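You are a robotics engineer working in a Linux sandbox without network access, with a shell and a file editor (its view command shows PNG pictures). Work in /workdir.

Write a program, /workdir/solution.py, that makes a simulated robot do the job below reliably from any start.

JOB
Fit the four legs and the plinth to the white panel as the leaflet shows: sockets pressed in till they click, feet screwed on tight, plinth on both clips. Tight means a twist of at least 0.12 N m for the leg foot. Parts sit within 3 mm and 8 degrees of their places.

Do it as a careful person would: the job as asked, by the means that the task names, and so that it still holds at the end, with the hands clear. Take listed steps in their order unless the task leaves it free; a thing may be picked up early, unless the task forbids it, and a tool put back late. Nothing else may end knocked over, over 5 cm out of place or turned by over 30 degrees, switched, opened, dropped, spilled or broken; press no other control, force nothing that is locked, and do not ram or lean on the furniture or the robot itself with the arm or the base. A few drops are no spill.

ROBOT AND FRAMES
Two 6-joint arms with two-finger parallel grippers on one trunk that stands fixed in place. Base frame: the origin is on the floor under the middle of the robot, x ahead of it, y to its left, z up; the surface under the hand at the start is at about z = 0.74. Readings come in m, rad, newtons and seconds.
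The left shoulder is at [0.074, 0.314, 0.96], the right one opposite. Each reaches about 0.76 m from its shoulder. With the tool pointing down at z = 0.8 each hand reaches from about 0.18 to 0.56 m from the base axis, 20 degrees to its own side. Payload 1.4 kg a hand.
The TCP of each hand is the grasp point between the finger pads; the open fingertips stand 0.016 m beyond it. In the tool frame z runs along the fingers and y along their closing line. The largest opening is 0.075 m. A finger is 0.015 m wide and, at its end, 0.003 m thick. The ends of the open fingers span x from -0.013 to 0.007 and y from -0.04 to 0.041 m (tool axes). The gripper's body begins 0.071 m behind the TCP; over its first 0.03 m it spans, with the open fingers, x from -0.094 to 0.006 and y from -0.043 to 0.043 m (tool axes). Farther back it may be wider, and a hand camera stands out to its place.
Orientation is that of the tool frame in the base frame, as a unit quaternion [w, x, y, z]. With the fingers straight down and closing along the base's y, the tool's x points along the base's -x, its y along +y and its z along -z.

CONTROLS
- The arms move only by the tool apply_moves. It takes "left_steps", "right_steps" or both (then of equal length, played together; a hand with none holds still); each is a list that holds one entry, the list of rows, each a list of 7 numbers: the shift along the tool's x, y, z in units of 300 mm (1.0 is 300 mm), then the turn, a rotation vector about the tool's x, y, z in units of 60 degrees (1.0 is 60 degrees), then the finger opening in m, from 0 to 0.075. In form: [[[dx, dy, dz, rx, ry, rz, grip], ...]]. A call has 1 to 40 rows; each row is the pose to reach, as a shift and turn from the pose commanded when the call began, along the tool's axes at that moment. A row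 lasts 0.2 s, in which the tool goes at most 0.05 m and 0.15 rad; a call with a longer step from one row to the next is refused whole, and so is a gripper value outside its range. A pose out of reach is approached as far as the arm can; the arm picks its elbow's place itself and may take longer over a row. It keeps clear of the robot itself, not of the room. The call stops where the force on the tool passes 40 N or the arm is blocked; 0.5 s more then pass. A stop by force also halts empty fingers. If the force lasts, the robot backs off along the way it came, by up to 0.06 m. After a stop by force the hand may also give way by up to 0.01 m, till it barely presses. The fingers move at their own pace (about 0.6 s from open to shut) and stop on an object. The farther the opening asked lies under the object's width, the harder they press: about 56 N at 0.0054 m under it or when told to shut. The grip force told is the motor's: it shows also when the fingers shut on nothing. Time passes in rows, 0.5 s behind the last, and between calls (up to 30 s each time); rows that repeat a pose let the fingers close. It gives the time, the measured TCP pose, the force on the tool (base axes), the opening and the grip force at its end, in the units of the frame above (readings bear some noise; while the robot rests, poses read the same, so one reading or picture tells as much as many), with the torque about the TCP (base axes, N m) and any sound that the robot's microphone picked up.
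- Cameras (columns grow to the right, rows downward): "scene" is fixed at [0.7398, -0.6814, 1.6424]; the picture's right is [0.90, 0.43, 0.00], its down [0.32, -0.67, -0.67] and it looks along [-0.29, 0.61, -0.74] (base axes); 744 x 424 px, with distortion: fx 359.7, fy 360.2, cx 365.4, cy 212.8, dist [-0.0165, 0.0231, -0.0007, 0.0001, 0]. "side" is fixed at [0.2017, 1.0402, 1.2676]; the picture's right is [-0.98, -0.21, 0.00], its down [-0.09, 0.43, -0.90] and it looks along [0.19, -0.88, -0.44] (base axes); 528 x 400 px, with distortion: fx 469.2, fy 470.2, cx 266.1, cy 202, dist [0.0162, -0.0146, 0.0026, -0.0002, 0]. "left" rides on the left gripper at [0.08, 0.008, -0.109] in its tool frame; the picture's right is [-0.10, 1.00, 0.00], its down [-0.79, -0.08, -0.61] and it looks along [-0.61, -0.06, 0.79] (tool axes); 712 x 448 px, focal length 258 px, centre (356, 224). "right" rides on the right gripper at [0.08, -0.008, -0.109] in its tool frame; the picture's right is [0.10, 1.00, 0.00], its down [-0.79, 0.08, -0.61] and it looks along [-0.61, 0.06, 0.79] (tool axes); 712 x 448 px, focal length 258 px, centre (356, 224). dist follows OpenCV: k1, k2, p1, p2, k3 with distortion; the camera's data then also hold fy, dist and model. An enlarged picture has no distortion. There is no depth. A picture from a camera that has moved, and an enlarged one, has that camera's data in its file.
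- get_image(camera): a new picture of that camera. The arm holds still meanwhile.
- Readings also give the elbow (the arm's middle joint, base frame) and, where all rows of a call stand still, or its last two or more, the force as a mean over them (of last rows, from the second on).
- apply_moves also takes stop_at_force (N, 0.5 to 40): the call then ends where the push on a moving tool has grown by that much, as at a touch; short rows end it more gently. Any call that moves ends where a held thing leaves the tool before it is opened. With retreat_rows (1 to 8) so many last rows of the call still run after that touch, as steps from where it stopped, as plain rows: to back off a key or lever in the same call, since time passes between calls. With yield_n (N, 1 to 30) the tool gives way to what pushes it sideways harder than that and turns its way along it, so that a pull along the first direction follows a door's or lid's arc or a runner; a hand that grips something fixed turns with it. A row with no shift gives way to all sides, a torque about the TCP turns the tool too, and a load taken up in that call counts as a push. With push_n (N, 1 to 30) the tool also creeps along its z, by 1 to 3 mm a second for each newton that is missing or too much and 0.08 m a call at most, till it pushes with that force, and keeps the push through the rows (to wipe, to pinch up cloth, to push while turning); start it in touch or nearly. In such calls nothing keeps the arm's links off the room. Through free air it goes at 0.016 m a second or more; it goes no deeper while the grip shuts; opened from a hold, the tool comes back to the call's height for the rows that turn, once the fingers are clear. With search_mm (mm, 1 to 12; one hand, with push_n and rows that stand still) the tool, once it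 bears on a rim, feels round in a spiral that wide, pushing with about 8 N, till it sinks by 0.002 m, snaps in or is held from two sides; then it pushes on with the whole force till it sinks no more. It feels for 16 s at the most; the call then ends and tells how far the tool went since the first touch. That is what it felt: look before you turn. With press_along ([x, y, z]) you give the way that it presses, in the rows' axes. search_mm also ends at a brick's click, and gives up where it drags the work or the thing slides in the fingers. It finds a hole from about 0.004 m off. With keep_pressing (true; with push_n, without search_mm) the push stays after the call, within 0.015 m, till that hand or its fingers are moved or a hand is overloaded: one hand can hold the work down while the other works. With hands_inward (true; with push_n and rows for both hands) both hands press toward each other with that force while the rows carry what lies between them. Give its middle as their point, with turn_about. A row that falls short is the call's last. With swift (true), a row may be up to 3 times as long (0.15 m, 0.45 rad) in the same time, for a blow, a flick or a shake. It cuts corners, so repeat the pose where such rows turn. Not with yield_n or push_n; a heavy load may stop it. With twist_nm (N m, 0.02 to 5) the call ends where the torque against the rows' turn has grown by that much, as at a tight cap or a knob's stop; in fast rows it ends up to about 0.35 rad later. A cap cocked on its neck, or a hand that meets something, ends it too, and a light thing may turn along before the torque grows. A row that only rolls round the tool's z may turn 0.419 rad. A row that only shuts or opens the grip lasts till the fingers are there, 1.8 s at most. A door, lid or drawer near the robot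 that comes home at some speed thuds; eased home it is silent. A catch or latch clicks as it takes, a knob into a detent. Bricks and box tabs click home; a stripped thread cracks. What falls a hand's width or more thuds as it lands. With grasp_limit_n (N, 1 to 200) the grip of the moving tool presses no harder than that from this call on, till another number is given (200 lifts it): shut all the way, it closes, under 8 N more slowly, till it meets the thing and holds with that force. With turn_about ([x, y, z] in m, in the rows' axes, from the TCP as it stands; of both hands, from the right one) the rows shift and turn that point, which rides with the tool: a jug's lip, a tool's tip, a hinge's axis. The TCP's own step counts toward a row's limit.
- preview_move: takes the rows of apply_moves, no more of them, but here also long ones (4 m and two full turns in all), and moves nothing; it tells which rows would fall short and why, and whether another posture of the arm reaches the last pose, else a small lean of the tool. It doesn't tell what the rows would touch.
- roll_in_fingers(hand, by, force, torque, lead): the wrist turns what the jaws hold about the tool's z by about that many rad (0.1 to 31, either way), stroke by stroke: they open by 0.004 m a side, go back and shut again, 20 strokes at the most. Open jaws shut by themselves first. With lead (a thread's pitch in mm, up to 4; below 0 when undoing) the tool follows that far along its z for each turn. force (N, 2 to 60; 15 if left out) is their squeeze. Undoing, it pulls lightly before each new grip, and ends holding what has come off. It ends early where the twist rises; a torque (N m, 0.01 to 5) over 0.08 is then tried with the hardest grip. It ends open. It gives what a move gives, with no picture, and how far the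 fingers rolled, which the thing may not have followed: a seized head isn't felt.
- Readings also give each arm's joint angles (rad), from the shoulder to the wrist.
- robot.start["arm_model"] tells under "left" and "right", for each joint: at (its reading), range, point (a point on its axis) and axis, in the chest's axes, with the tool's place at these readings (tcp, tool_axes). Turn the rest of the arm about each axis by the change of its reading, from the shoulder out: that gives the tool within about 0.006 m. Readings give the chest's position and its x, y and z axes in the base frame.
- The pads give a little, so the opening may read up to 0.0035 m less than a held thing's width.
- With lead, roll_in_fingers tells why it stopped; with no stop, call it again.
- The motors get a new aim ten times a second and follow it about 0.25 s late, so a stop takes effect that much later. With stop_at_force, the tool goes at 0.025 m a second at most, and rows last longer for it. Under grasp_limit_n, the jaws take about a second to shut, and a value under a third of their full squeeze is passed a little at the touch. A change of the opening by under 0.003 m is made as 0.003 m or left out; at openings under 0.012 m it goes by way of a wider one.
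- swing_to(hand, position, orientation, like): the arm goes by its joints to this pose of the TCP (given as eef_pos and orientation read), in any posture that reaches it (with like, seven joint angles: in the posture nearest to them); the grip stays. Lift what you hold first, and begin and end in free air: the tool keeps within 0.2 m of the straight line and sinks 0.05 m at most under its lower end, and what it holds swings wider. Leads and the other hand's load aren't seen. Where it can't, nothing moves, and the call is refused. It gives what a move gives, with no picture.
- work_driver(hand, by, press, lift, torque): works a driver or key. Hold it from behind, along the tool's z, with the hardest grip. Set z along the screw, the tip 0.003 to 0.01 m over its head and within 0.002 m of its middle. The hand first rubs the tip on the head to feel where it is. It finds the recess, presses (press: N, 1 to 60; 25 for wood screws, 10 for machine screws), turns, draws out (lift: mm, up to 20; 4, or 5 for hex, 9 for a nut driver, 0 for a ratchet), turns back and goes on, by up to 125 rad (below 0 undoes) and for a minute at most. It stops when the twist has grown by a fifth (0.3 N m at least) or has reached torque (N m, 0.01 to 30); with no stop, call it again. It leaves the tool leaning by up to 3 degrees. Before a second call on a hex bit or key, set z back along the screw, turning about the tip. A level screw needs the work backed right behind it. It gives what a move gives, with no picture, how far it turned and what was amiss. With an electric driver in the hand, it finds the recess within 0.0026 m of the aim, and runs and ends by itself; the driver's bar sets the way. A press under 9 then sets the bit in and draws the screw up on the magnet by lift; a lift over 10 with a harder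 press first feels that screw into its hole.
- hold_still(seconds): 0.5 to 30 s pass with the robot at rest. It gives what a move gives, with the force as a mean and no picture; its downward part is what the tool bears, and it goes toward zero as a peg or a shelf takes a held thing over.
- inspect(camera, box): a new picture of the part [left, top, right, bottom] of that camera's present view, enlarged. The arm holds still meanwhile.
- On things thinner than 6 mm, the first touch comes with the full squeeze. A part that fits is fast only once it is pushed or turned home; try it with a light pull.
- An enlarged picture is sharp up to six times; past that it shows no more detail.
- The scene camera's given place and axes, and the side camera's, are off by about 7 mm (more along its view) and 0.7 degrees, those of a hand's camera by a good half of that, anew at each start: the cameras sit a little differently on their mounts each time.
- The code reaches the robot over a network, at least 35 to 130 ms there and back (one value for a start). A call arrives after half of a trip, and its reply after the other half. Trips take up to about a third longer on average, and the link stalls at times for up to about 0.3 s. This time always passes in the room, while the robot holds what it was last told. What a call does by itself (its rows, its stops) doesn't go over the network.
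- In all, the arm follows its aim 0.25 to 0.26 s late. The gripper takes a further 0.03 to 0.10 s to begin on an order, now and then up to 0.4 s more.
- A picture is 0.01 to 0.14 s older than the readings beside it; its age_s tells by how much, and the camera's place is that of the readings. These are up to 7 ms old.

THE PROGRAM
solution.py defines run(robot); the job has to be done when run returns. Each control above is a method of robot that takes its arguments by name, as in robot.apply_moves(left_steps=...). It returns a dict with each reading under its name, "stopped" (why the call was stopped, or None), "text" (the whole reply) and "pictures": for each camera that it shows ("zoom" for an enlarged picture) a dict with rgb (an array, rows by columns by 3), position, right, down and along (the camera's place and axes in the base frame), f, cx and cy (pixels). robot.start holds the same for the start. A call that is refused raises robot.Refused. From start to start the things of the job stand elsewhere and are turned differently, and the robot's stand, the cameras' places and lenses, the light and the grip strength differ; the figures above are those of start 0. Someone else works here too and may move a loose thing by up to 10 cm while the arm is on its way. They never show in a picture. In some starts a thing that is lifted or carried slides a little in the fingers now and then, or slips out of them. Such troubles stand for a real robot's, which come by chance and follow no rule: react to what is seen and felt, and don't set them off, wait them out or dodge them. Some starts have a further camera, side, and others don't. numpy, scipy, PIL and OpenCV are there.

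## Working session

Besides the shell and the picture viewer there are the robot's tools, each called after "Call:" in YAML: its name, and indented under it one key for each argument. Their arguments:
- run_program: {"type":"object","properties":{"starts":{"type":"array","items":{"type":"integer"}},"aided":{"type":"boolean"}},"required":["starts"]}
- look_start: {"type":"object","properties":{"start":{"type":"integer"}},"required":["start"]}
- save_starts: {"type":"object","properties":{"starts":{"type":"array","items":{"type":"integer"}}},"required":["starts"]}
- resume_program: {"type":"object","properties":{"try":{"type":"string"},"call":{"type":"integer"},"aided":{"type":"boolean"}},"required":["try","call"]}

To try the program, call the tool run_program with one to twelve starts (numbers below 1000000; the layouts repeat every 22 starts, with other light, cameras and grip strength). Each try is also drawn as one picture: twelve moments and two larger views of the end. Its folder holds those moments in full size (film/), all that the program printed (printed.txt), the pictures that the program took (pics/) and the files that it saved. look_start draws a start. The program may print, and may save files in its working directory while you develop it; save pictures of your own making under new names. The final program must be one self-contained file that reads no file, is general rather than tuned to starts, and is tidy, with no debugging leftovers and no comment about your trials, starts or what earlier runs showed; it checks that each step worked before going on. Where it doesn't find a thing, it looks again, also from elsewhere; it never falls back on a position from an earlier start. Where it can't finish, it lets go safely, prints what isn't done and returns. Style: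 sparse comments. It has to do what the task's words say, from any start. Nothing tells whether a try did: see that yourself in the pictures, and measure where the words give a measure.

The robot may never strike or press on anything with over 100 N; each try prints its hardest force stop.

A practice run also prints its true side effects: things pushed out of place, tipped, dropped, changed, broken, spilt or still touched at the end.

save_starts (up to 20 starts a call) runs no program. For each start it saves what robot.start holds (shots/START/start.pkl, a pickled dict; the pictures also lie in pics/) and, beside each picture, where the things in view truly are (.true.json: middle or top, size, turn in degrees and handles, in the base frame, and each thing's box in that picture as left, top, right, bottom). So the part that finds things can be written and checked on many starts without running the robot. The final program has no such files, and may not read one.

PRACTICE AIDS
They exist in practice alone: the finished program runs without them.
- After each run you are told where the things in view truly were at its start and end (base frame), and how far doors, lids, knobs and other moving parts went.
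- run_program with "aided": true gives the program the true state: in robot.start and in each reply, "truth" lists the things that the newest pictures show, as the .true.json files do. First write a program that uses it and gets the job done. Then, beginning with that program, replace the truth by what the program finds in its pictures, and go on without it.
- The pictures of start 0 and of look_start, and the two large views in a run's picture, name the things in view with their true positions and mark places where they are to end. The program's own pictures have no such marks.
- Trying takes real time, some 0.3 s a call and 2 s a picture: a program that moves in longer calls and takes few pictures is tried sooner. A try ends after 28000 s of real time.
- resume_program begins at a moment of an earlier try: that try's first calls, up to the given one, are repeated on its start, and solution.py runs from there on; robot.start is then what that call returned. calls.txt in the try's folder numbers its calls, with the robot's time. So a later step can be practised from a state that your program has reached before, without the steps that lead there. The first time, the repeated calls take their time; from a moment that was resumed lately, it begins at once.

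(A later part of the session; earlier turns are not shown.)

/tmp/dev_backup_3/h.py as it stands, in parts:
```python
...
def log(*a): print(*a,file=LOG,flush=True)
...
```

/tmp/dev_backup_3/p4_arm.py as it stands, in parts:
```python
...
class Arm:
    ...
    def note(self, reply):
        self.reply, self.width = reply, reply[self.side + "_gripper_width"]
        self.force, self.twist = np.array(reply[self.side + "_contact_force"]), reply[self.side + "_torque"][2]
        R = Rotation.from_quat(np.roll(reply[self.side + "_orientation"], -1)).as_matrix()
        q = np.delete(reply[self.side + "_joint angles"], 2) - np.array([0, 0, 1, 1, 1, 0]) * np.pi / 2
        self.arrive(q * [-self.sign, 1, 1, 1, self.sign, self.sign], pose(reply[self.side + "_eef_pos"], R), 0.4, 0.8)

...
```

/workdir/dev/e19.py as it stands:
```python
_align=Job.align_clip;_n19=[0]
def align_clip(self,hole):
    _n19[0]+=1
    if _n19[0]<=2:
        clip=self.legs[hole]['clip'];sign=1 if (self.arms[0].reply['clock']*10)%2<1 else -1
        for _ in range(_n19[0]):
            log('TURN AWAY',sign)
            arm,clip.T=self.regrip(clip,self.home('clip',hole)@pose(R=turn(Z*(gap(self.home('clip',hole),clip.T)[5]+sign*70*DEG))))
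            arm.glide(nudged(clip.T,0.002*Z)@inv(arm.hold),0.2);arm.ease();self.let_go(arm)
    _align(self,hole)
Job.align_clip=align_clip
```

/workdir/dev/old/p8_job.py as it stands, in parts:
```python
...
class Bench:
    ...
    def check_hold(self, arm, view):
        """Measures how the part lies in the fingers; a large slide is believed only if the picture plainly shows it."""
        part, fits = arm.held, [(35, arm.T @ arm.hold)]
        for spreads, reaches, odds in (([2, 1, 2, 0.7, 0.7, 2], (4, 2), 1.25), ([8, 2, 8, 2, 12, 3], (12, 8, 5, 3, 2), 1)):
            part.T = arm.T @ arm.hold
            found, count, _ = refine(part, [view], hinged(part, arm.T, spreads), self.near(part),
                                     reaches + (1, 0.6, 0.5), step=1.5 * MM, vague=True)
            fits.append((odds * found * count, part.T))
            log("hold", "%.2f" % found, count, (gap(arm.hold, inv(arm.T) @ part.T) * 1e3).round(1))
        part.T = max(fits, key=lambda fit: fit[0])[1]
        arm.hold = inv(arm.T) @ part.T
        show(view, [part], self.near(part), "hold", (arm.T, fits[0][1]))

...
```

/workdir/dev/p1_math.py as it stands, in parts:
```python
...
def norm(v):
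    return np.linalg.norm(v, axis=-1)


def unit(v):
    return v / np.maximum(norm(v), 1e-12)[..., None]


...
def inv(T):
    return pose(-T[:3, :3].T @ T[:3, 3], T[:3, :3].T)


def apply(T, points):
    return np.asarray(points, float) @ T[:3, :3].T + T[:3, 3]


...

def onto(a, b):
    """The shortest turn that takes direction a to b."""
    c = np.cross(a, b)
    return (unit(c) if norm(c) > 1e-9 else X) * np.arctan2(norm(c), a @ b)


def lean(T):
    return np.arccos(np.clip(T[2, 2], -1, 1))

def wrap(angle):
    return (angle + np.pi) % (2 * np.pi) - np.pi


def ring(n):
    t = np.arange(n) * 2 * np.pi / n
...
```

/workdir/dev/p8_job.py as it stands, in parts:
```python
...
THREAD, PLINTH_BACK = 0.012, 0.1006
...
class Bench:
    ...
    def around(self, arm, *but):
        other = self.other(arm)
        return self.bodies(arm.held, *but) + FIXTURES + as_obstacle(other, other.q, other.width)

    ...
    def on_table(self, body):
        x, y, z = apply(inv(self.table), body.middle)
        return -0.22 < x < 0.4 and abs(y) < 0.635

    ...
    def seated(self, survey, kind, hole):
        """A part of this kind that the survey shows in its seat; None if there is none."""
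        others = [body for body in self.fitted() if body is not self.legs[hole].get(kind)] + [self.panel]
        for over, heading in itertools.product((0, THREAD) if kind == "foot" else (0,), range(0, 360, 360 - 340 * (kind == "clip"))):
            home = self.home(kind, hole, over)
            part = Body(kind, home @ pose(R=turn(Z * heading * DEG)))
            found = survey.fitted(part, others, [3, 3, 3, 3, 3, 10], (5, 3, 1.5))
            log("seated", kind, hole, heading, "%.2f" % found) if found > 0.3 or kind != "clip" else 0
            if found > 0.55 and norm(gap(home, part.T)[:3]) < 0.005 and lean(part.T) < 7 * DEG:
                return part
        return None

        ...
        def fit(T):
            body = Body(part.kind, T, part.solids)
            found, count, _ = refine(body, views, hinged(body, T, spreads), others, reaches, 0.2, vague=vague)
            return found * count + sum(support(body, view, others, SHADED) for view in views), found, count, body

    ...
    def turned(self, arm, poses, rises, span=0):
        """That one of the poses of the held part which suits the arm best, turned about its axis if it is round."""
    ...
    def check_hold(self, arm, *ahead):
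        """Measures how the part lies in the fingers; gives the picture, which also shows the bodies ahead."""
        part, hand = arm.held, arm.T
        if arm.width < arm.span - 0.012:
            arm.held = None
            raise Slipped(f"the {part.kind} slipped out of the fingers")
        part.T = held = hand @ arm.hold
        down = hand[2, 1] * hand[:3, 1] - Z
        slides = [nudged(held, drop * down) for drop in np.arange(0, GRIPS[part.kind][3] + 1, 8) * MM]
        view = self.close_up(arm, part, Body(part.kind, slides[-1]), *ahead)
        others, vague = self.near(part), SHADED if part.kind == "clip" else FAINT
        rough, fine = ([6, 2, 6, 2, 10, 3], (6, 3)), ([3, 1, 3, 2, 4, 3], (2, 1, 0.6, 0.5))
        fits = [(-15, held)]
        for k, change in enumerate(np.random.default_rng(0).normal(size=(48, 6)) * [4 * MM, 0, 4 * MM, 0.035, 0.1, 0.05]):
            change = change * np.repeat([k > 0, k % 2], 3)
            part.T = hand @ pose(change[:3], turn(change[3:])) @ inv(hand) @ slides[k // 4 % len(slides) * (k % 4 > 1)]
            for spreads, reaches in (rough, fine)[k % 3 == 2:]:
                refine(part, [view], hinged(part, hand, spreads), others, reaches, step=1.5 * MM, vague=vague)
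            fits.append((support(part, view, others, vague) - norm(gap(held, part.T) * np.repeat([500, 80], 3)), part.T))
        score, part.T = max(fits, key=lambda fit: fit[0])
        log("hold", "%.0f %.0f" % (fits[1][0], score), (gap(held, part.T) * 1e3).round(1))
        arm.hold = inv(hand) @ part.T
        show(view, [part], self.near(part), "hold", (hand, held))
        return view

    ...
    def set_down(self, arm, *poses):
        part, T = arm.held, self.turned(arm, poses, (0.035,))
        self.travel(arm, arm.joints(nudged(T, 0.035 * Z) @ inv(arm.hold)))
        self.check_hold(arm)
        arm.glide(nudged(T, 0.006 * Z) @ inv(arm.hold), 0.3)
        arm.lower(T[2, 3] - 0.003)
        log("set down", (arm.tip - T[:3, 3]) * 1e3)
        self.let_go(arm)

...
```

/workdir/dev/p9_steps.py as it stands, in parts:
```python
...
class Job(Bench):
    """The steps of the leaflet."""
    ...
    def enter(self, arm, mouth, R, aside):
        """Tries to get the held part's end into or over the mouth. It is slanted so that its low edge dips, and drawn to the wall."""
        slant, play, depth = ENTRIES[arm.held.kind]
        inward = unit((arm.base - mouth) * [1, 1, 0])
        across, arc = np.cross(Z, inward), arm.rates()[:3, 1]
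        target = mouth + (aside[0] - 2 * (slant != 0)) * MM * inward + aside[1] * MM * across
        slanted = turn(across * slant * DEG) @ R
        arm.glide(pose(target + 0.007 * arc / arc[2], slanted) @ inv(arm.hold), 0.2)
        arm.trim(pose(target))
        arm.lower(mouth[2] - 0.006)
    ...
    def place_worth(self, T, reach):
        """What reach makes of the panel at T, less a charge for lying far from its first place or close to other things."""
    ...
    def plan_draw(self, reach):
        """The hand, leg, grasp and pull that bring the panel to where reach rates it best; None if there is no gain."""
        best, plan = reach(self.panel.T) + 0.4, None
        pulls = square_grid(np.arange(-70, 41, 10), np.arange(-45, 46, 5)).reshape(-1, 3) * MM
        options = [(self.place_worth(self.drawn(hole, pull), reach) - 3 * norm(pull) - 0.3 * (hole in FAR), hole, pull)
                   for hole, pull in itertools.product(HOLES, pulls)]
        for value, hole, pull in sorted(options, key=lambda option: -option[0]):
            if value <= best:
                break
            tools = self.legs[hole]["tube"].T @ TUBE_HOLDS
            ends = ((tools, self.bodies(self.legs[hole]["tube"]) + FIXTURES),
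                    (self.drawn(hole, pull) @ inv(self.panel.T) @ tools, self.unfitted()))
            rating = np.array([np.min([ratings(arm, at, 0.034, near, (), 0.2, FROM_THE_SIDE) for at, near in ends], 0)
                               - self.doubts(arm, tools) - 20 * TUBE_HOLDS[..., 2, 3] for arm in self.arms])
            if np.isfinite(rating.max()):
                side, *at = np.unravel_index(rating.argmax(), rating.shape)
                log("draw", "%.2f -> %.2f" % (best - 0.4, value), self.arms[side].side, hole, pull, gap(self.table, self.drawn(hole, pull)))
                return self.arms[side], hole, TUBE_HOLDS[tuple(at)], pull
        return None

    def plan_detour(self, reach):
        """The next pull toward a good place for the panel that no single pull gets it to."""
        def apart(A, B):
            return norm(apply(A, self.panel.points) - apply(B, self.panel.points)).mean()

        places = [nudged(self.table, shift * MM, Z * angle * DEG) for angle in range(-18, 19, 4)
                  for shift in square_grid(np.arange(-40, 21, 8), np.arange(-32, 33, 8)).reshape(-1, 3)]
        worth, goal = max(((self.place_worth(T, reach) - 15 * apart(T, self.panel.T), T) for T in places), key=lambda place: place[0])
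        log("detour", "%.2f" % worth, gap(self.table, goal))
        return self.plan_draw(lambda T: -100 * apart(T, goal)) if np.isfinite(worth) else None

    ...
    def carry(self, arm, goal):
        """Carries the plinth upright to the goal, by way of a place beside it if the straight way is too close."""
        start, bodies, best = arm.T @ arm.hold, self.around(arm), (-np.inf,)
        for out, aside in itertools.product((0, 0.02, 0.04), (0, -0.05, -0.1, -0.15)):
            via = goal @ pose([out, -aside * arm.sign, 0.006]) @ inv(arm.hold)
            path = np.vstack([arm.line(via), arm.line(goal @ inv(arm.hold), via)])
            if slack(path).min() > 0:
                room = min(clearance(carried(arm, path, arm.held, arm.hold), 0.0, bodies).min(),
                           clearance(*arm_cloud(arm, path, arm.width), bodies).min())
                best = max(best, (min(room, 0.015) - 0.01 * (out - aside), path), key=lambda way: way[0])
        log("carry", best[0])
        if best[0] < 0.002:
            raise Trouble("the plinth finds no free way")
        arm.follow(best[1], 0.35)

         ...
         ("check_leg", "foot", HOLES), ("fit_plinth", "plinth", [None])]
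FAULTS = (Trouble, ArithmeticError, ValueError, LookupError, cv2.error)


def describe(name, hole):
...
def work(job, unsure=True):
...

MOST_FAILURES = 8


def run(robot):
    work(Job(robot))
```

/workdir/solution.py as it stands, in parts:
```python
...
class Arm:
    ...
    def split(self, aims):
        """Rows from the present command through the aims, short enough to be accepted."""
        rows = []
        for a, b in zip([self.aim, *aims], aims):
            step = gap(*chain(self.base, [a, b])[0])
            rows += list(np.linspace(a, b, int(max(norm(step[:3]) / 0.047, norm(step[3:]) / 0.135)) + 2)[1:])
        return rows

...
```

```bash
cd /workdir/dev; cat build.py; cat > clean.py <<'EOF'
import ast,glob,sys,builtins
src=''.join(open(f).read() for f in sorted(glob.glob('/workdir/dev/p[0-9]*.py')))
DEBUG={'log','show','truths','checkpoint','snapshot'}
def debug(st):
    if isinstance(st,ast.Expr):
        v=st.value.body if isinstance(st.value,ast.IfExp) else st.value
        return isinstance(v,ast.Call) and isinstance(v.func,ast.Name) and v.func.id in DEBUG
    if isinstance(st,ast.For): return all(debug(b) for b in st.body)
    return False
drop=set()
for node in ast.walk(ast.parse(src)):
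    if isinstance(node,ast.stmt) and debug(node): drop|=set(range(node.lineno,node.end_lineno+1))
out=''.join(l for i,l in enumerate(src.splitlines(True),1) if i not in drop)
tree=ast.parse(out)
# lint
top={}
for st in tree.body:
    if isinstance(st,(ast.FunctionDef,ast.ClassDef)): top[st.name]=st.lineno
    elif isinstance(st,(ast.Import,ast.ImportFrom)):
        for a in st.names: top[(a.asname or a.name).split('.')[0]]=st.lineno
    else:
        for n in ast.walk(st):
            if isinstance(n,ast.Name) and isinstance(n.ctx,ast.Store): top[n.id]=st.lineno
loads={n.id for n in ast.walk(tree) if isinstance(n,ast.Name) and isinstance(n.ctx,ast.Load)}
attrs={n.attr for n in ast.walk(tree) if isinstance(n,ast.Attribute) and isinstance(n.ctx,ast.Load)}
print('unused top:',[k for k in top if k not in loads and k!='run'])
stores={n.id for n in ast.walk(tree) if isinstance(n,ast.Name) and not isinstance(n.ctx,ast.Load)}|{a.arg for n in ast.walk(tree) if isinstance(n,ast.arguments) for a in n.args+n.kwonlyargs+[x for x in (n.vararg,n.kwarg) if x]}|{n.name for n in ast.walk(tree) if isinstance(n,(ast.FunctionDef,ast.ExceptHandler))}
print('undefined:',[k for k in loads if k not in top and k not in stores and not hasattr(builtins,k)])
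print('unused attrs:',sorted({n.attr for n in ast.walk(tree) if isinstance(n,ast.Attribute) and isinstance(n.ctx,ast.Store)}-attrs))
for c in ast.walk(tree):
    if isinstance(c,ast.ClassDef):
        for f in c.body:
            if isinstance(f,ast.FunctionDef) and f.name not in attrs and not f.name.startswith('__') and '"%s"'%f.name not in out: print('unused method',c.name,f.name)
    if isinstance(c,ast.FunctionDef):
        ld={n.id for n in ast.walk(c) if isinstance(n,ast.Name) and isinstance(n.ctx,ast.Load)}
        st={n.id for n in ast.walk(c) if isinstance(n,ast.Name) and isinstance(n.ctx,ast.Store)}|{a.arg for a in c.args.args}
        un=[k for k in st-ld if k not in('_','self')]
        if un: print('unused in',c.name,c.lineno,un)
print('long:',[(i,len(l)) for i,l in enumerate(out.splitlines(),1) if len(l)>130])
print(len(out.splitlines()),'lines')
open(sys.argv[1] if len(sys.argv)>1 else '/workdir/solution.py','w').write(out)
EOF
python3 clean.py /tmp/clean.py; sed -n 1,68p p1_math.py
```

```text
"""python3 dev/build.py [experiment.py]: concatenates the parts into solution.py"""
import glob,sys
parts=sorted(glob.glob('/workdir/dev/p[0-9]*.py'))
src=''.join(open(f).read() for f in parts)
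for extra in sys.argv[1:]: src+='\n\n'+open('/workdir/dev/'+extra).read()
compile(src,'solution.py','exec')
open('/workdir/solution.py','w').write(src);print(len(src.splitlines()),'lines')
unused top: ['onto', 'wrap']
undefined: []
unused attrs: ['force']
unused in edges 276 ['eye']
unused in on_table 1586 ['z']
unused in check_hold 1835 ['score']
unused in set_down 1869 ['part']
unused in plan_draw 2332 ['plan']
unused in carry 2385 ['start']
long: [(1614, 133), (2007, 134), (2358, 134)]
2621 lines
"""Fits four legs and a plinth to the panel: sockets, tubes, clips, feet, plinth."""
import collections
import contextlib
import copy
import functools
import itertools

import cv2
import numpy as np
from scipy import ndimage
from scipy.linalg import block_diag
from scipy.optimize import least_squares
from scipy.spatial import ConvexHull
from scipy.spatial.transform import Rotation

MM = 0.001
DEG = np.pi / 180
TABLE = 0.74
X, Y, Z = np.eye(3)


class Trouble(Exception):
    """A step did not work; it may be tried again."""


class Refusal(Trouble):
    """The robot did not accept a call."""


class Lost(Trouble):
    """A part is not where it was thought to be."""


class Askew(Lost):
    """A part lies otherwise than its grasp was planned for."""


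class Slipped(Lost):
    """The held part has left the fingers."""


# ---------------------------------------------------------------- poses

def norm(v):
    return np.linalg.norm(v, axis=-1)


def unit(v):
    return v / np.maximum(norm(v), 1e-12)[..., None]


def turn(w):
    return cv2.Rodrigues(np.asarray(w, float))[0]


def turn_of(R):
    return Rotation.from_matrix(R[..., :3, :3]).as_rotvec()


def pose(p=(0, 0, 0), R=None):
    T = np.eye(4)
    T[:3, 3] = p
    if R is not None:
        T[:3, :3] = R
    return T


def inv(T):
```

```bash
cd /workdir/dev; cat p3_vision.py p6_find.py
```

```text
# ---------------------------------------------------------------- pictures and model fitting

class View:
    """A picture, its camera's pose, and the bodies of the robot that hide a part of it."""

    def __init__(self, picture, T, hidden=()):
        self.rgb, self.T, self.hidden = np.asarray(picture["rgb"]), T, list(hidden)
        self.f, self.centre = picture["f"], np.array([picture["cx"], picture["cy"]]) - PIXEL_ORIGIN
        self.size = np.array(self.rgb.shape[1::-1])
        rows = cv2.blur(np.float32(self.rgb), (1, 3))[::5]
        self.grain = np.median(norm(rows[:, 3:] - rows[:, :-3])) + 0.1

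    @property
    def eye(self):
        return self.T[:3, 3]

    def covered(self, bodies):
        """The pixels in which the bodies lie."""
        mask = np.zeros(self.rgb.shape[:2], np.uint8)
        for body in bodies:
            for solid in body.solids:
                pixels, depth = self.project(apply(body.T, solid.skin(10 * MM)))
                if (depth > 0.01).sum() > 2:
                    cv2.fillConvexPoly(mask, cv2.convexHull(np.int32(8 * pixels[depth > 0.01])), 1, shift=3)
        return mask

    def uncovered(self, bodies=()):
        return 1 - cv2.dilate(self.covered(self.hidden + list(bodies)), np.ones((5, 5), np.uint8))

    def from_above(self, image, grid):
        """The image's values on a level grid of points; zero where the picture doesn't show them."""
        corner = np.array([grid[0, 1] - grid[0, 0], grid[1, 0] - grid[0, 0], grid[0, 0] - self.eye])
        lens = np.array([[self.f, 0, self.centre[0]], [0, self.f, self.centre[1]], [0, 0, 1]])
        values = cv2.warpPerspective(image, lens @ (corner @ self.T[:3, :3]).T, grid.shape[1::-1],
                                     flags=cv2.INTER_NEAREST | cv2.WARP_INVERSE_MAP)
        x, y, z = grid[:, :1, 0] - self.eye[0], grid[:1, :, 1] - self.eye[1], grid[0, 0, 2] - self.eye[2]
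        ahead = x * self.T[0, 2] + y * self.T[1, 2] + z * self.T[2, 2]
        values[(ahead < 0.03) | (x * x + y * y + z * z > 0.65 ** 2)] = 0
        return values

    def project(self, points):
        p = (np.asarray(points) - self.eye) @ self.T[:3, :3]
        return self.centre + self.f * p[..., :2] / np.maximum(p[..., 2:], 1e-3), p[..., 2]

    def rays(self, pixels):
        return unit(np.c_[(pixels - self.centre) / self.f, np.ones(len(pixels))]) @ self.T[:3, :3].T

    def inside(self, pixels, border=1):
        return ((pixels >= border) & (pixels < self.size - 1 - border)).all(-1)

    def shows(self, points, others=()):
        """Which points lie in the picture with nothing in front of them."""
        pixels, depth = self.project(points)
        front = trace(self.eye, unit(points - self.eye), self.hidden + list(others))[0]
        return self.inside(pixels) & (depth > 0.02) & (front > norm(points - self.eye))


PIXEL_ORIGIN = 0.5
# Colour steps that may show either way round: for a dark part, and for a light one in the shade of the hand.
FAINT, SHADED = 0.8, 1.3


def trace(eye, rays, bodies):
    """For each ray the distance to the first body, that body's number and its expected colour."""
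    depth, owner, colour = np.full(len(rays), np.inf), np.full(len(rays), -1), np.tile(WOOD, (len(rays), 1))
    for k, body in enumerate(bodies):
        to = body.middle - eye
        near = np.flatnonzero((to @ to - np.maximum(rays @ to, 0) ** 2) < body.radius ** 2 * 1.1)
        if not len(near):
            continue
        R = body.T[:3, :3]
        o, d = (eye - body.T[:3, 3]) @ R, rays[near] @ R
        for solid in body.solids:
            t, normal, light = solid.hit(o, d)
            first = t < depth[near]
            if first.any():
                up = np.clip(normal[first] @ R[2], -0.2, 1)[:, None]
                i = near[first]
                depth[i], owner[i] = t[first], k
                colour[i] = (solid.side + up * (solid.colour - solid.side)) * light[first, None]
    return depth, owner, colour


def expected_edges(body, view, others, step, bold, vague=0.0):
    """The body's edge points that should show: places, pixels, normals, colour steps, and which lie on its outline.

    Steps smaller than vague are not trusted: they are given as zero, which stands for any step.
    """
    local_eye = apply(inv(body.T), view.eye)
    points, tangents = (np.vstack(v) for v in zip(*(s.edges(local_eye, step) for s in body.solids)))
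    points, tangents = apply(body.T, points), tangents @ body.T[:3, :3].T
    pixels, depth = view.project(points)
    keep = view.inside(pixels, 4) & (depth > 0.03)
    points, tangents, pixels, depth = points[keep], tangents[keep], pixels[keep], depth[keep]
    normals = unit(view.project(points + 1e-5 * tangents)[0] - pixels)[:, ::-1] * [1, -1]
    aside = normals * (0.12 * MM * view.f / depth)[:, None]
    bodies = [body] + list(others) + view.hidden
    far, owner, colour = trace(view.eye, view.rays(np.vstack([pixels - aside, pixels + aside])), bodies)
    far, owner, colour = far.reshape(2, -1), owner.reshape(2, -1), colour.reshape(2, -1, 3)
    behind = far - norm(points - view.eye)
    change = np.log(colour[1] + 10) - np.log(colour[0] + 10)
    faint = (norm(change) < vague) & ((norm(change) > 0.3) | (behind.max(0) > 0.008))
    change[faint] = 0
    keep = (owner == 0).any(0) & (behind > -MM).any(0) & (owner <= len(others)).all(0)
    keep = np.flatnonzero(keep & (faint | (norm(change) > (0.8 if bold else 0.3))))
    cell = 0.5 * step * view.f / norm(body.middle - view.eye)
    keep = keep[np.unique(np.floor(pixels[keep] / cell) @ [1, 1e4], return_index=True)[1]]
    return points[keep], pixels[keep], normals[keep], change[keep], owner[:, keep].any(0)


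def find_edges(view, pixels, normals, change, reach):
    """How far along its normal each expected edge lies in the picture, and how plain it is there."""
    pitch = max(0.5, reach / 20)
    s = np.arange(-int(reach / pitch) - 5, int(reach / pitch) + 6) * pitch
    along = normals[:, ::-1] * [1, -1]
    profile = 0
    for side in (-1.0, 0.0, 1.0):
        at = ((pixels + side * along)[:, None] + s[:, None] * normals[:, None]).astype(np.float32)
        profile = profile + cv2.remap(view.rgb, at, None, cv2.INTER_LINEAR, borderMode=cv2.BORDER_REPLICATE) / 3.0
    level, faint = np.log(profile + 10), ~change.any(1, keepdims=True)
    steps = level[:, 6:] - level[:, :-6]
    rise = np.where(faint, norm(steps), (steps * unit(change)[:, None]).sum(2)) / np.where(faint, 0.7, norm(change)[:, None])
    peak = (rise[:, 1:-1] >= rise[:, :-2]) & (rise[:, 1:-1] >= rise[:, 2:])
    real = np.clip(norm(profile[:, 7:-1] - profile[:, 1:-7]) / view.grain - 2.2, 0, 1)
    merit = np.minimum(rise[:, 1:-1], 0.5) * peak * real * (1 - 0.5 * (s[4:-4] / s[-4]) ** 2)
    best, rows = merit.argmax(1), np.arange(len(pixels))
    level = (profile * unit(np.where(faint, steps[rows, best + 1], change))[:, None]).sum(2)
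    slope = (level[:, 2:] - level[:, :-2])[rows[:, None], best[:, None] + np.arange(7)]
    weight = np.maximum(slope - 0.5 * slope.max(1, keepdims=True), 0) + 1e-9
    offset = s[best + 4] + (weight * np.arange(-3, 4)).sum(1) / weight.sum(1) * pitch
    return offset, merit[rows, best]


def refine(body, views, doubt, others=(), reaches=(6, 3, 1.5, 1), play=0.01, step=2.5 * MM, vague=0.0):
    """Fits the body's pose to its edges in the views, each of which may be off by about play (mm).

    doubt is the spread of the pose that the body has now (mm and degrees, world axes) or its 6 x 6 information.
    Returns the share of the expected edges that were found in place, their number and the fit's information.
    """
    prior, views, n = body.T.copy(), [copy.copy(view) for view in views], 2 * len(views)
    if np.ndim(doubt) == 1:
        doubt = np.diag((np.array(doubt) * np.repeat([MM, DEG], 3)) ** -2.0)
    doubt = block_diag(doubt, np.eye(n) / (play * MM) ** 2)
    found, count, information, slid = 0.0, 0, np.zeros((6, 6)), np.zeros(n)
    sizes = [view.f / norm(body.middle - view.eye) for view in views]
    for reach in reaches:
        rows = []
        for k, view in enumerate(views):
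            points, pixels, normals, change, _ = expected_edges(body, view, others, step, reach > 4, vague)
            if len(points):
                p = (points - view.eye) @ view.T[:3, :3]
                scale = view.f / p[:, 2]
                miss, merit = find_edges(view, pixels, normals, change, max(2.0, reach * MM * np.median(scale)))
                across = np.c_[normals, -(normals * p[:, :2]).sum(1) / p[:, 2]] * scale[:, None] @ view.T[:3, :3].T
                J = np.c_[across, np.cross(points - body.T[:3, 3], across), normals * sizes[k] @ np.eye(2, n, 2 * k)]
                rows.append((J, miss, merit > 0.1, scale, (norm(change) > 0.8) | ~change.any(1)))
        if not rows:
            continue
        J, miss, plain, scale, strong = (np.concatenate(v) for v in zip(*rows))
        noise = 0.3 + 0.12 * MM * scale
        d, pull = np.zeros(6 + n), doubt @ np.r_[gap(body.T, prior), -slid]
        for soft in (1.0, 0.7, 0.45, 0.3, 0.2, 0.2):
            width = np.maximum(noise * 1.5, soft * reach * MM * scale)
            weight = plain / (1 + ((miss - J @ d) / width) ** 2) ** 2 / (noise + width / 3) ** 2 / 4
            information = J.T @ (J * weight[:, None])
            d = np.linalg.solve(information + doubt, J.T @ (weight * miss) + pull)
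        body.T, slid = nudged(body.T, d[:3], d[3:6]), slid + d[6:]
        for view, size, shift in zip(views, sizes, d[6:].reshape(-1, 2)):
            view.centre = view.centre + size * shift
        agree = plain & (abs(miss - J @ d) < 2.2 * noise)
        count, weight = int(agree.sum()), np.where(strong, 1, 0.15)
        found = agree @ weight / weight.sum()
    return found, count, information[:6, :6]


def support(body, view, others, vague):
    """How well the picture bears out the body's edges; an outline that is missing counts most against it."""
    points, pixels, normals, change, outline = expected_edges(body, view, others, 1.5 * MM, False, vague)
    if not len(points):
        return 0.0
    scale = view.f / view.project(points)[1]
    miss, merit = find_edges(view, pixels, normals, change, max(2.0, 0.5 * MM * np.median(scale)))
    hit = np.minimum(merit / 0.4, 1) * np.clip(2 - abs(miss) / (0.45 + 0.18 * MM * scale), 0, 1)
    return (hit - (1 - hit) * np.where(outline, 2, 0.3)).sum()


def hinged(body, frame, spreads):
    """Information on the body's pose from spreads (mm, degrees) along and about a frame's axes."""
    lever = block_diag(frame[:3, :3].T, frame[:3, :3].T)
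    lever[:3, 3:] = frame[:3, :3].T @ np.cross(frame[:3, 3] - body.T[:3, 3], np.eye(3))
    return lever.T @ np.diag((np.array(spreads) * np.repeat([MM, DEG], 3)) ** -2.0) @ lever


# ---------------------------------------------------------------- finding things

PANEL_TOP = TABLE + 0.018


def square_grid(x, y):
    return np.stack(np.meshgrid(x, y, [0.0], indexing="ij"), -1)[:, :, 0]


def table_grid(pitch):
    return square_grid(np.arange(0.13, 0.82, pitch), np.arange(-0.78, 0.78, pitch))


def best_match(grid, layers, shapes, half, yaws):
    """Scores and yaws of the best match at each grid point; shapes(x, y) gives one kernel for each layer."""
    pitch = grid[1, 0, 0] - grid[0, 0, 0]
    u = square_grid(*[np.arange(-int(half / pitch), int(half / pitch) + 1) * pitch] * 2)
    scores = np.array([sum(cv2.filter2D(layer.astype(np.float32), -1, kernel * 1.0, borderType=cv2.BORDER_CONSTANT)
                           for layer, kernel in zip(layers, shapes(*np.moveaxis(u @ turn(Z * yaw), -1, 0)[:2])))
                       for yaw in yaws])
    return scores.max(0), np.asarray(yaws)[scores.argmax(0)]


def peaks(score, least, apart, most):
    tops = np.argwhere((score == ndimage.maximum_filter(score, 2 * apart + 1)) & (score > least))
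    return sorted(map(tuple, tops), key=lambda at: -score[at])[:most]


def share(mask):
    return mask / mask.sum()


def spot_panel(view):
    """The panel's rough pose: a white rectangle with a blue stripe."""
    grid = table_grid(0.005) + Z * PANEL_TOP
    rgb, ok = view.from_above(view.rgb, grid).astype(float), view.from_above(view.uncovered(), grid) > 0
    white = (rgb.min(2) > 0.72 * np.percentile(rgb.min(2)[ok], 98)) & ok
    blue = (rgb[..., 2] > 1.25 * rgb[..., 0] + 5) & ok

    def shapes(x, y):
        out = np.maximum(abs(x) - 0.135, abs(y) - 0.15)
        return np.where(out < 0, 1, -1 * (out < 0.04)), 20 * ((abs(x - 0.128) < 0.006) & (abs(y) < 0.15))

    layers = np.where(white, 1.0, -0.5) * ok, cv2.GaussianBlur(blue * 1.0, (0, 0), 3)
    score, yaw = best_match(grid, layers, shapes, 0.24, np.arange(-30, 31, 3) * DEG)
    at = np.unravel_index(score.argmax(), score.shape)
    return pose(grid[at], turn(Z * yaw[at]))


def sight_panel(arm, view, guess, rough):
    """Adds the panel, as this view shows it, to the arm's sightings."""
    seen = Body("panel", guess)
    reaches = ((30, 25, 18, 12) if rough else ()) + (12, 8, 5, 3, 2, 1.5)
    found, count, information = refine(seen, [view], [25, 25, 25, 5, 5, 5], reaches=reaches, step=7 * MM)
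    if found < 0.55 or count < 45:
        return False
    lever = np.eye(6)
    lever[:3, 3:] = np.cross(seen.T[:3, 3] - view.eye, np.eye(3))
    spread = np.linalg.inv(information + np.eye(6)) + lever @ np.diag(np.repeat([4e-4, 8e-4], 3) ** 2) @ lever.T
    arm.sightings.append((view.q, inv(view.T) @ seen.T, np.linalg.cholesky(np.linalg.inv(spread)).T))
    return True


def find_tab(clip, view, others):
    """Turns the clip about its axis to where the view shows its tab."""
    fits = []
    for heading in range(0, 360, 15):
        body = Body("clip", clip.T @ pose(R=turn(Z * heading * DEG)))
        refine(body, [view], hinged(body, body.T, [0.5, 0.5, 0.5, 1, 1, 10]), others, (3, 1.5, 1), vague=SHADED)
        fits.append((support(body, view, others, SHADED) + 15 * (heading == 0), body.T))
    clip.T = max(fits, key=lambda fit: fit[0])[1]


BARE, DARK, LEAFY = 1, 2, 3


def tones(view):
    """The picture against the bare table's colour: lightness, greyness, and a class for each pixel."""
    grid = square_grid(np.arange(0.27, 0.7, 0.01), np.arange(-0.6, 0.6, 0.01)) + Z * TABLE
    table = np.log(view.from_above(view.rgb * view.uncovered()[..., None], grid).reshape(-1, 3) + 8.0)
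    wood = table[(table[:, 0] - table[:, 2] > 0.27) & (table[:, 0] - table[:, 1] < 0.33)]
    wood = np.median(wood, 0) if len(wood) > 20 else np.log(WOOD * 0.8)
    r, g, b = np.moveaxis(np.log(view.rgb + np.float32(8)) - np.float32(wood), -1, 0)
    kind = np.where((g < -1.0) | (b - r > 0.28) & (g < 0.05), DARK, BARE)
    kind[(g - r > 0.12) & (2 * g - r - b > 0.02) & (g > -1.2)] = LEAFY
    return np.clip(np.stack([128 + 100 * g, 128 + 100 * (b - r), kind * view.uncovered()], -1), 0, 255).astype(np.uint8)


class Survey:
    """What a set of views shows on the table."""

    def __init__(self, views):
        self.views, self.tones = views, [tones(view) for view in views]

    def hide(self, bodies):
        for view, image in zip(self.views, self.tones):
            image[..., 2] *= view.uncovered(bodies)

    def gather(self, grid):
        return np.moveaxis([view.from_above(image, grid) for view, image in zip(self.views, self.tones)], -1, 0)

    def filled(self, grid, kind):
        """In what share of the views the points are of this class."""
        classes = self.gather(grid)[2]
        return (classes == kind).sum(0) / np.maximum((classes > 0).sum(0), 2.3)

    def surface(self, grid):
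        """Mean lightness and greyness at the points, from the views in which no part hides them."""
        light, grey, classes = self.gather(grid)
        bare = classes == BARE
        return [((layer - np.float32(128)) * bare).sum(0) / (bare.sum(0) + 0.3) / 100 for layer in (light, grey)]

    def classes_at(self, points):
        found = []
        for view, image in zip(self.views, self.tones):
            pixels, depth = view.project(points)
            ok = view.inside(pixels) & (depth > 0.03)
            u, v = np.where(ok[:, None], pixels + 0.5, 0).astype(int).T
            found.append(image[v, u, 2] * ok)
        return np.array(found)

    def best_for(self, body):
        """The numbers of the views that show the body best."""
        shown = (self.classes_at(apply(body.T, body.points[::max(1, len(body.points) // 24)])) > 0).mean(1)
        worth = shown ** 3 / norm(body.middle - [view.eye for view in self.views])
        return [i for i in np.argsort(-worth)[:4] if worth[i] > 0.3]

    def fitted(self, body, others, doubt, reaches=(8, 5, 3, 1.5)):
        """Fits the body to the views that show it best; gives the share of its edges that were found."""
        views = [self.views[i] for i in self.best_for(body)]
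        near = [other for other in others if norm(other.middle - body.middle) < 0.2 + other.radius]
        found, count, _ = refine(body, views, doubt, near, reaches, 1.0, 4 * MM)
        return found if count > 30 and len(views) > 1 else 0.0

    def blocks(self):
        grid = table_grid(0.004)
        light, grey = self.surface(grid + Z * (TABLE + 0.02))

        def shapes(x, y):
            out = np.maximum(abs(x), abs(y)) - 0.075
            return [share(out < 0) - share((out > 0) & (out < 0.016))]

        warm = np.clip(0.5 * light - grey, 0, 0.25) * (grey < 0.1)
        score, yaw = best_match(grid, [warm], shapes, 0.13, np.arange(-45, 45, 3) * DEG)
        tops = sorted(peaks(score, 0.08, 35, 2), key=lambda at: at[1])
        return [Body(kind, pose(grid[at] + Z * TABLE, turn(Z * yaw[at])))
                for kind, at in zip(("high block", "block"), tops)]

    def leaflet(self, panel):
        grid = table_grid(0.004) + Z * TABLE
        _, grey, classes = self.gather(grid)
        paper = ((grey > 140) & (classes > 0)).sum(0) / np.maximum((classes > 0).sum(0), 1)
        paper[panel.distance(grid + 0.009 * Z) < 0.015] = 0

        def shapes(x, y):
            out = np.maximum(-x, abs(y) - 0.21)
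            return [share((out < 0) & (x < 0.05)) - share((out > 0) & (out < 0.02) & (x < 0.03))]

        score, yaw = best_match(grid, [paper * (grid[..., 0] > panel.T[0, 3])], shapes, 0.25, np.arange(-20, 21, 2) * DEG)
        log("leaflet", score.max())
        return [Body("leaflet", pose(grid[at], turn(Z * yaw[at]))) for at in peaks(score, 0.35, 50, 1)]

    def plinth(self, others):
        grid = table_grid(0.004)

        def shapes(x, y):
            out = np.maximum(abs(x) - 0.008, abs(y) - 0.15)
            return [share(out < 0) - 0.5 * share((out > 0.004) & (out < 0.025))]

        top = self.filled(grid + Z * (TABLE + 0.143), LEAFY) ** 2
        score, yaw = best_match(grid, [top], shapes, 0.18, np.arange(0, 180, 3) * DEG)
        for at in peaks(score, 0.2, 30, 2):
            sides = []
            for flip in (0, np.pi):
                T = pose(grid[at] + Z * (TABLE + 0.008), turn(Z * (yaw[at] + flip))) @ pose(-8 * MM * X)
                body = Body("plinth", T)
                for _ in range(2):
                    found = self.fitted(body, others, [15, 15, 6, 2, 2, 5], (15, 12, 8, 5, 3, 1.5))
                rails = apply(body.T, [(-7 * MM, y * MM, SLOT_HEIGHT * MM) for y in (-110, -90, 90, 110)])
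                facing = [(view.eye - body.middle) @ body.T[:3, 0] < -0.1 for view in self.views]
                classes = self.classes_at(rails)[facing]
                sides.append(((classes == DARK).sum() / ((classes > 0).sum() + 4), found, body))
            _, found, body = max(sides, key=lambda side: side[0])
            if found > 0.3:
                return body
        return None

    def clips(self, others):
        grid, candidates = table_grid(0.002), []

        def shapes(x, y):
            r, tab = np.hypot(x, y), (x > 0.02) & (x < 0.035) & (abs(y) < np.where(x > 0.031, 0.009, 0.003))
            return [share((abs(r - 0.0195) < 0.002) | tab) - 0.5 * share((abs(r - 0.0265) < 0.002) & ~tab)
                    - 0.5 * share(abs(r - 0.013) < 0.002)]

        for level in (TABLE, PANEL_TOP + 0.002):
            light, grey = self.surface(grid + Z * (level + CLIP_TOP * MM))
            pale = np.clip(light, -0.3, 0.6) + np.minimum(grey, 0.6 - grey)
            score, yaw = best_match(grid, [pale], shapes, 0.04, np.arange(0, 360, 12) * DEG)
            candidates += [(score[at], pose(grid[at] + Z * level, turn(Z * yaw[at])))
                           for at in peaks(score, 0.08, 12, 6)]
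        fits = []
        for _, T in sorted(candidates, key=lambda c: -c[0])[:8]:
            body = Body("clip", T)
            fits.append((self.fitted(body, others, [5, 5, 3, 3, 3, 12], (4, 3, 2, 1.5)), body))
        return fits

    def dark_guesses(self):
        """Resting poses that fill the space which is dark in all views, likeliest first."""
        pitch = 0.006
        grid, guesses = table_grid(pitch), []
        hull = [self.filled(grid + Z * (TABLE + z), DARK) ** 3 for z in np.arange(0.003, 0.165, pitch)]
        hull = np.pad(np.float32(hull), ((0, 4), (16, 16), (16, 16)))
        for kind in ("socket", "tube", "foot"):
            poses = resting_poses(kind)
            scores = np.zeros((len(poses), *grid.shape[:2]), np.float32)
            for T, score in zip(poses, scores):
                for points, sign in zip(inside_and_outside(kind), (1, -1)):
                    cells = np.round(apply(T, points) / pitch - [-16, -16, 0.5]).astype(int)
                    cells = cells[cells[:, 2] >= 0]
                    score += sign / len(cells) * sum(hull[k, i:i + len(score), j:j + score.shape[1]]
                                                     for i, j, k in cells)
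            for i, j in peaks(scores.max(0), 0.22, 5, 14):
                near = np.s_[max(i - 2, 0):i + 3, max(j - 2, 0):j + 3]
                for T, score in zip(poses, scores):
                    weight = np.exp(40 * score[near])[..., None]
                    at = (grid[near] * weight).sum((0, 1)) / weight.sum() + Z * TABLE
                    if score[near].max() > 0.6 * scores[:, i, j].max():
                        guesses.append((score[near].max() + 0.2 * (lean(T) < 0.1), kind, nudged(T, at)))
        return [guess[1:] for guess in sorted(guesses, key=lambda guess: -guess[0])]

    def dark_parts(self, others):
        fits = []
        for kind, T in self.dark_guesses():
            body = Body(kind, T)
            tried = [found for found, old in fits if norm(old.middle - body.middle) < 0.025]
            taken = any(found > 0.68 and old.distance(body.middle) < 0.015 for found, old in fits)
            if not taken and len(tried) < 50 and len(fits) < 400:
                fits.append((self.fitted(body, others, [8, 8, 4, 12, 12, 12]), body))
        return fits

    def overlap(self, body, ground):
        """The dark and the bare area that the body covers in a mean view, in square metres."""
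        sunk = any(under.distance(apply(body.T, 8 * MM * Z)) < 0 for under in ground)
        body = Body(body.kind, body.T, body.solids[sunk:])
        areas, seen = np.zeros(4), 0.01
        for i in self.best_for(body):
            view = self.views[i]
            inner = cv2.erode(view.covered([body]), np.ones((3, 3), np.uint8))
            counts, depth = np.bincount(self.tones[i][..., 2][inner > 0], minlength=4), view.project(body.middle)[1]
            areas += counts * (depth / view.f) ** 2 * depth / norm(body.middle - view.eye)
            seen += counts[1:].sum() / max(counts.sum(), 1)
        return areas[DARK] / seen, areas[BARE] / seen

    def bore_shows(self, T, others):
        """How much the views speak for a dark bore at the top end of a tube at T."""
        mouth = apply(T, ring(12) * 0.004 + TUBE_TOP * MM * Z)
        flank, votes = apply(T, np.outer(np.linspace(0.04, 0.086, 12), Z)), 0.0
        for view in self.views:
            facing = unit(view.eye - mouth[0]) @ T[:3, 2] - 0.3
            if facing > 0 and view.shows(np.vstack([mouth, flank]), others).all():
                dark, lit = (view.rgb[tuple(np.int32(view.project(points)[0] + 0.5).T[::-1])].mean(1) + 3
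                             for points in (mouth, flank))
                votes += facing ** 2 * np.log(0.22 * np.median(lit) / np.percentile(dark, 20))
        return votes

    def parts(self, ground, fixed):
        """The loose parts on the table or the ground bodies, apart from the fixed ones."""
        self.hide(fixed)
        parts, ranked = [], []
        for found, body in self.dark_parts(ground + fixed):
            if found > 0.4:
                dark, bare = self.overlap(body, ground)
                ranked.append((max(dark - bare, 0) * found ** 2, body, dark > 2.3 * bare))
        ranked += [(found * 1e-7, body, found > 0.5) for found, body in self.clips(ground + fixed)]
        for _, body, likely in sorted(ranked, key=lambda entry: -entry[0]):
            points = apply(body.T, inside_and_outside(body.kind)[0])
            if likely and all((other.distance(points) < 0).mean() < 0.1 for other in fixed + parts):
                body.found = self.fitted(body, ground + fixed + parts, [4, 4, 4, 6, 6, 6], (3, 1.5))
                if body.found > 0.4:
                    parts.append(body)
        for tube in (part for part in parts if part.kind == "tube" and lean(part.T) > 0.8):
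            others = [body for body in ground + fixed + parts if body is not tube]
            tube.T = max(tube.T, tube.T @ pose(TUBE_TOP * MM * Z, turn(X * np.pi)), key=lambda T: self.bore_shows(T, others))
        return parts


RESTING_LEANS = {"socket": (0, 27, 103, 180), "tube": (0, 90), "foot": (0, 61, 90, 180), "clip": (0,)}


def resting(kind, tilt, heading):
    """The pose of a part that rests on the plane z = 0, with its middle over the origin."""
    body = Body(kind, pose(R=turn(Z * heading) @ turn(Y * tilt)))
    return nudged(body.T, -np.r_[body.middle[:2], apply(body.T, body.points)[:, 2].min()])


@functools.cache
def resting_poses(kind):
    poses = []
    for tilt in RESTING_LEANS[kind]:
        levels = (0, 0.007, 0.018) if tilt == 0 else (0, 0.018) if tilt > 20 else (0,)
        for level, heading in itertools.product(levels, range(0, 360, 30 if tilt % 180 else 360)):
            poses.append(nudged(resting(kind, tilt * DEG, heading * DEG), Z * level))
    return poses


@functools.cache
def inside_and_outside(kind):
    body = Body(kind, pose())
    points = np.random.default_rng(0).uniform(body.points.min(0) - 0.014, body.points.max(0) + 0.014, (3000, 3))
    distance = body.distance(points)
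    return points[distance < -MM][:60], points[(distance > 0.006) & (distance < 0.014)][:80]
```

```bash
cd /workdir/dev; grep -n "onto(\|wrap(" p[0-9]*.py h.py e15.py e18.py e19.py chk*.py | cut -c1-120; python3 - <<'EOF'
def sub(p,old,new):
    s=open(p).read();assert s.count(old)==1,(p,old,s.count(old));open(p,'w').write(s.replace(old,new))
sub('p1_math.py','''def onto(a, b):
    """The shortest turn that takes direction a to b."""
    c = np.cross(a, b)
    return (unit(c) if norm(c) > 1e-9 else X) * np.arctan2(norm(c), a @ b)


''','')
sub('p1_math.py','''def wrap(angle):
    return (angle + np.pi) % (2 * np.pi) - np.pi


''','')
sub('p4_arm.py','''        self.reply, self.width = reply, reply[self.side + "_gripper_width"]
        self.force, self.twist = np.array(reply[self.side + "_contact_force"]), reply[self.side + "_torque"][2]
''','''        self.reply, self.width, self.twist = reply, reply[self.side + "_gripper_width"], reply[self.side + "_torque"][2]
''')
open('h.py','a').write("\nArm.force=property(lambda s:np.array(s.reply[s.side+'_contact_force']))\n")
sub('p8_job.py','x, y, z = apply(inv(self.table), body.middle)','x, y, _ = apply(inv(self.table), body.middle)')
sub('p8_job.py','''        score, part.T = max(fits, key=lambda fit: fit[0])
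        log("hold", "%.0f %.0f" % (fits[1][0], score),''','''        part.T = max(fits, key=lambda fit: fit[0])[1]
        log("hold", "%.0f %.0f" % (fits[1][0], max(fit[0] for fit in fits)),''')
sub('p8_job.py','part, T = arm.held, self.turned(arm, poses, (0.035,))','T = self.turned(arm, poses, (0.035,))')
sub('p9_steps.py','best, plan = reach(self.panel.T) + 0.4, None\n','best = reach(self.panel.T) + 0.4\n')
sub('p9_steps.py','start, bodies, best = arm.T @ arm.hold, self.around(arm), (-np.inf,)','bodies, best = self.around(arm), (-np.inf,)')
sub('p8_job.py','''        for over, heading in itertools.product((0, THREAD) if kind == "foot" else (0,), range(0, 360, 360 - 340 * (kind == "clip"))):
''','''        heights, headings = (0, THREAD) if kind == "foot" else (0,), range(0, 360, 20 if kind == "clip" else 360)
        for over, heading in itertools.product(heights, headings):
''')
sub('p9_steps.py','"""Tries to get the held part\'s end into or over the mouth. It is slanted so that its low edge dips, and drawn to the wall."""',
 '"""Tries to get the held part\'s end into or over the mouth: slanted so that its edge dips, and drawn to the wall."""')
sub('p9_steps.py','''        worth, goal = max(((self.place_worth(T, reach) - 15 * apart(T, self.panel.T), T) for T in places), key=lambda place: place[0])
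''','''        rated = [(self.place_worth(T, reach) - 15 * apart(T, self.panel.T), T) for T in places]
        worth, goal = max(rated, key=lambda place: place[0])
''')
sub('p9_steps.py','''MOST_FAILURES = 8


def run''','def run')
sub('p9_steps.py','''FAULTS = (Trouble, ArithmeticError, ValueError, LookupError, cv2.error)
''','''FAULTS = (Trouble, ArithmeticError, ValueError, LookupError, cv2.error)
MOST_FAILURES = 8
''')
sub('clean.py','tree=ast.parse(out)\n','''old='def work(job, unsure=True):\\n    failures = collections.Counter()\\n';assert old in out
out=out.replace(old,'def run(robot):\\n    job, failures, unsure = Job(robot), collections.Counter(), True\\n')
old='\\n\\ndef run(robot):\\n    work(Job(robot))\\n';assert out.endswith(old);out=out[:-len(old)]
tree=ast.parse(out)
''')
EOF
python3 clean.py /tmp/clean.py; tail -45 /tmp/clean.py; grep -n "#" /tmp/clean.py | grep -v "^[0-9]*:# -----" | cut -c1-170; python3 - <<'EOF'
import re
s=open('/tmp/clean.py').read()
print([s[:m.start()].count('\n') for m in re.finditer(r'\n\n\n\n',s)],[s[:m.start()].count('\n') for m in re.finditer(r'[^\n]\n\n(def|class|# ---|@)',s)], re.findall(r'open\(|pickle|imwrite|truth',s))
EOF
```

```text
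p1_math.py:91:def onto(a, b):
p1_math.py:101:def wrap(angle):
unused top: []
undefined: []
unused attrs: []
unused in edges 266 ['eye']
long: []
2606 lines
            if arm.tip[2] > level - 0.006:
                break
        self.let_go(arm)
        self.park(arm)


STEPS = [("fit_socket", "socket", HOLES), ("fit_tube", "tube", HOLES), ("fit_clip", "clip", FAR),
         ("fit_foot", "foot", HOLES), ("tighten", "foot", HOLES), ("bring_into_reach", "plinth", [None]),
         ("check_leg", "foot", HOLES), ("fit_plinth", "plinth", [None])]
FAULTS = (Trouble, ArithmeticError, ValueError, LookupError, cv2.error)
MOST_FAILURES = 8


def describe(name, hole):
    place = f" ({'far' if hole in FAR else 'near'} {'left' if hole[1] > 0 else 'right'} leg)" if hole else ""
    return name.replace("_", " ") + place


def run(robot):
    job, failures, unsure = Job(robot), collections.Counter(), True
    while steps := job.open_steps():
        name, hole = step = steps[0]
        try:
            if unsure:
                job.withdraw()
                job.take_stock()
                unsure = False
                continue
            job.tried = []
            getattr(job, name)(hole)
            job.done.add(step)
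        except FAULTS as fault:
            print(f"{describe(*step)}: {fault}")
            job.failed += job.tried
            job.tried, unsure = [], True
            failures[step] += 1
            if failures[step] > MOST_FAILURES:
                break
    for clear in (job.withdraw, *(functools.partial(job.give_up, arm) for arm in job.arms)):
        try:
            clear()
        except FAULTS as fault:
            print(f"clearing the hands: {fault}")
    left = [describe(*step) for step in job.open_steps()]
    print("Not done: " + ", ".join(left) if left else "All steps are done.")
109:# The elbow's angle when it is straight, and how the joints turn as it folds.
406:# Colour steps that may show either way round: for a dark part, and for a light one in the shade of the hand.
543:# For each joint: the lead that beats its friction, its play (rad), and the flex that the readings miss (rad per N m).
547:# Spread of the other reading errors: joint zeros, shift of the tool, tilt of the shoulder, camera shift and turn.
591:    # The true hand differs from the readings; a few pictures of the panel tell how.
647:        # Straight ahead of the shoulder and near the table, the tool's place is read about right.
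665:    # Pictures.
687:    # Motion.
819:    # Fine work with the end of the held part.
968:        # The wrist has to stay ahead of the shoulder's axis as well.
1341:# Width between the fingers, height of the pinch on the part, how far beyond the TCP the pinch lies,
1342:# and how far the part can slide without falling (mm).
1347:# The last stations on the way to a grasp: back along the fingers, and up.
1432:# For each part: what it goes onto, its height over the panel when home, how far it slides there (mm).
1496:    # Looking.
1688:    # Planning.
1749:            # Gripped as it lies, a tube would have its lower end out of the camera's sight.
1788:    # Taking and setting down.
1926:# The palm meets the tube's top before a clip is quite down, so the clip is let go a little higher.
1928:# How a part enters: its slant in degrees, how far its seat gives way, and the depth that shows it is in (mm).
1930:# Offsets (mm, toward the arm and across) at which a part is tried, in three rounds.
1933:# With this grip the turning fingers slip on the foot before its thread is at risk; the hands must feel TIGHT.
1937:# The plinth creeps away from the arm while the panel takes its weight.
1939:# Heights of the plinth over the panel: where its rails meet the clips, and where it is brought up to them.
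1941:# How far before its place the plinth waits, in the air and on the panel.
1956:    # Getting a part into its seat.
2061:            # High and light, lest the fingers turn the socket and the panel with it.
2158:    # Screwing.
2293:    # The plinth.
2525:    # The whole job.
[] [41, 347] []
```

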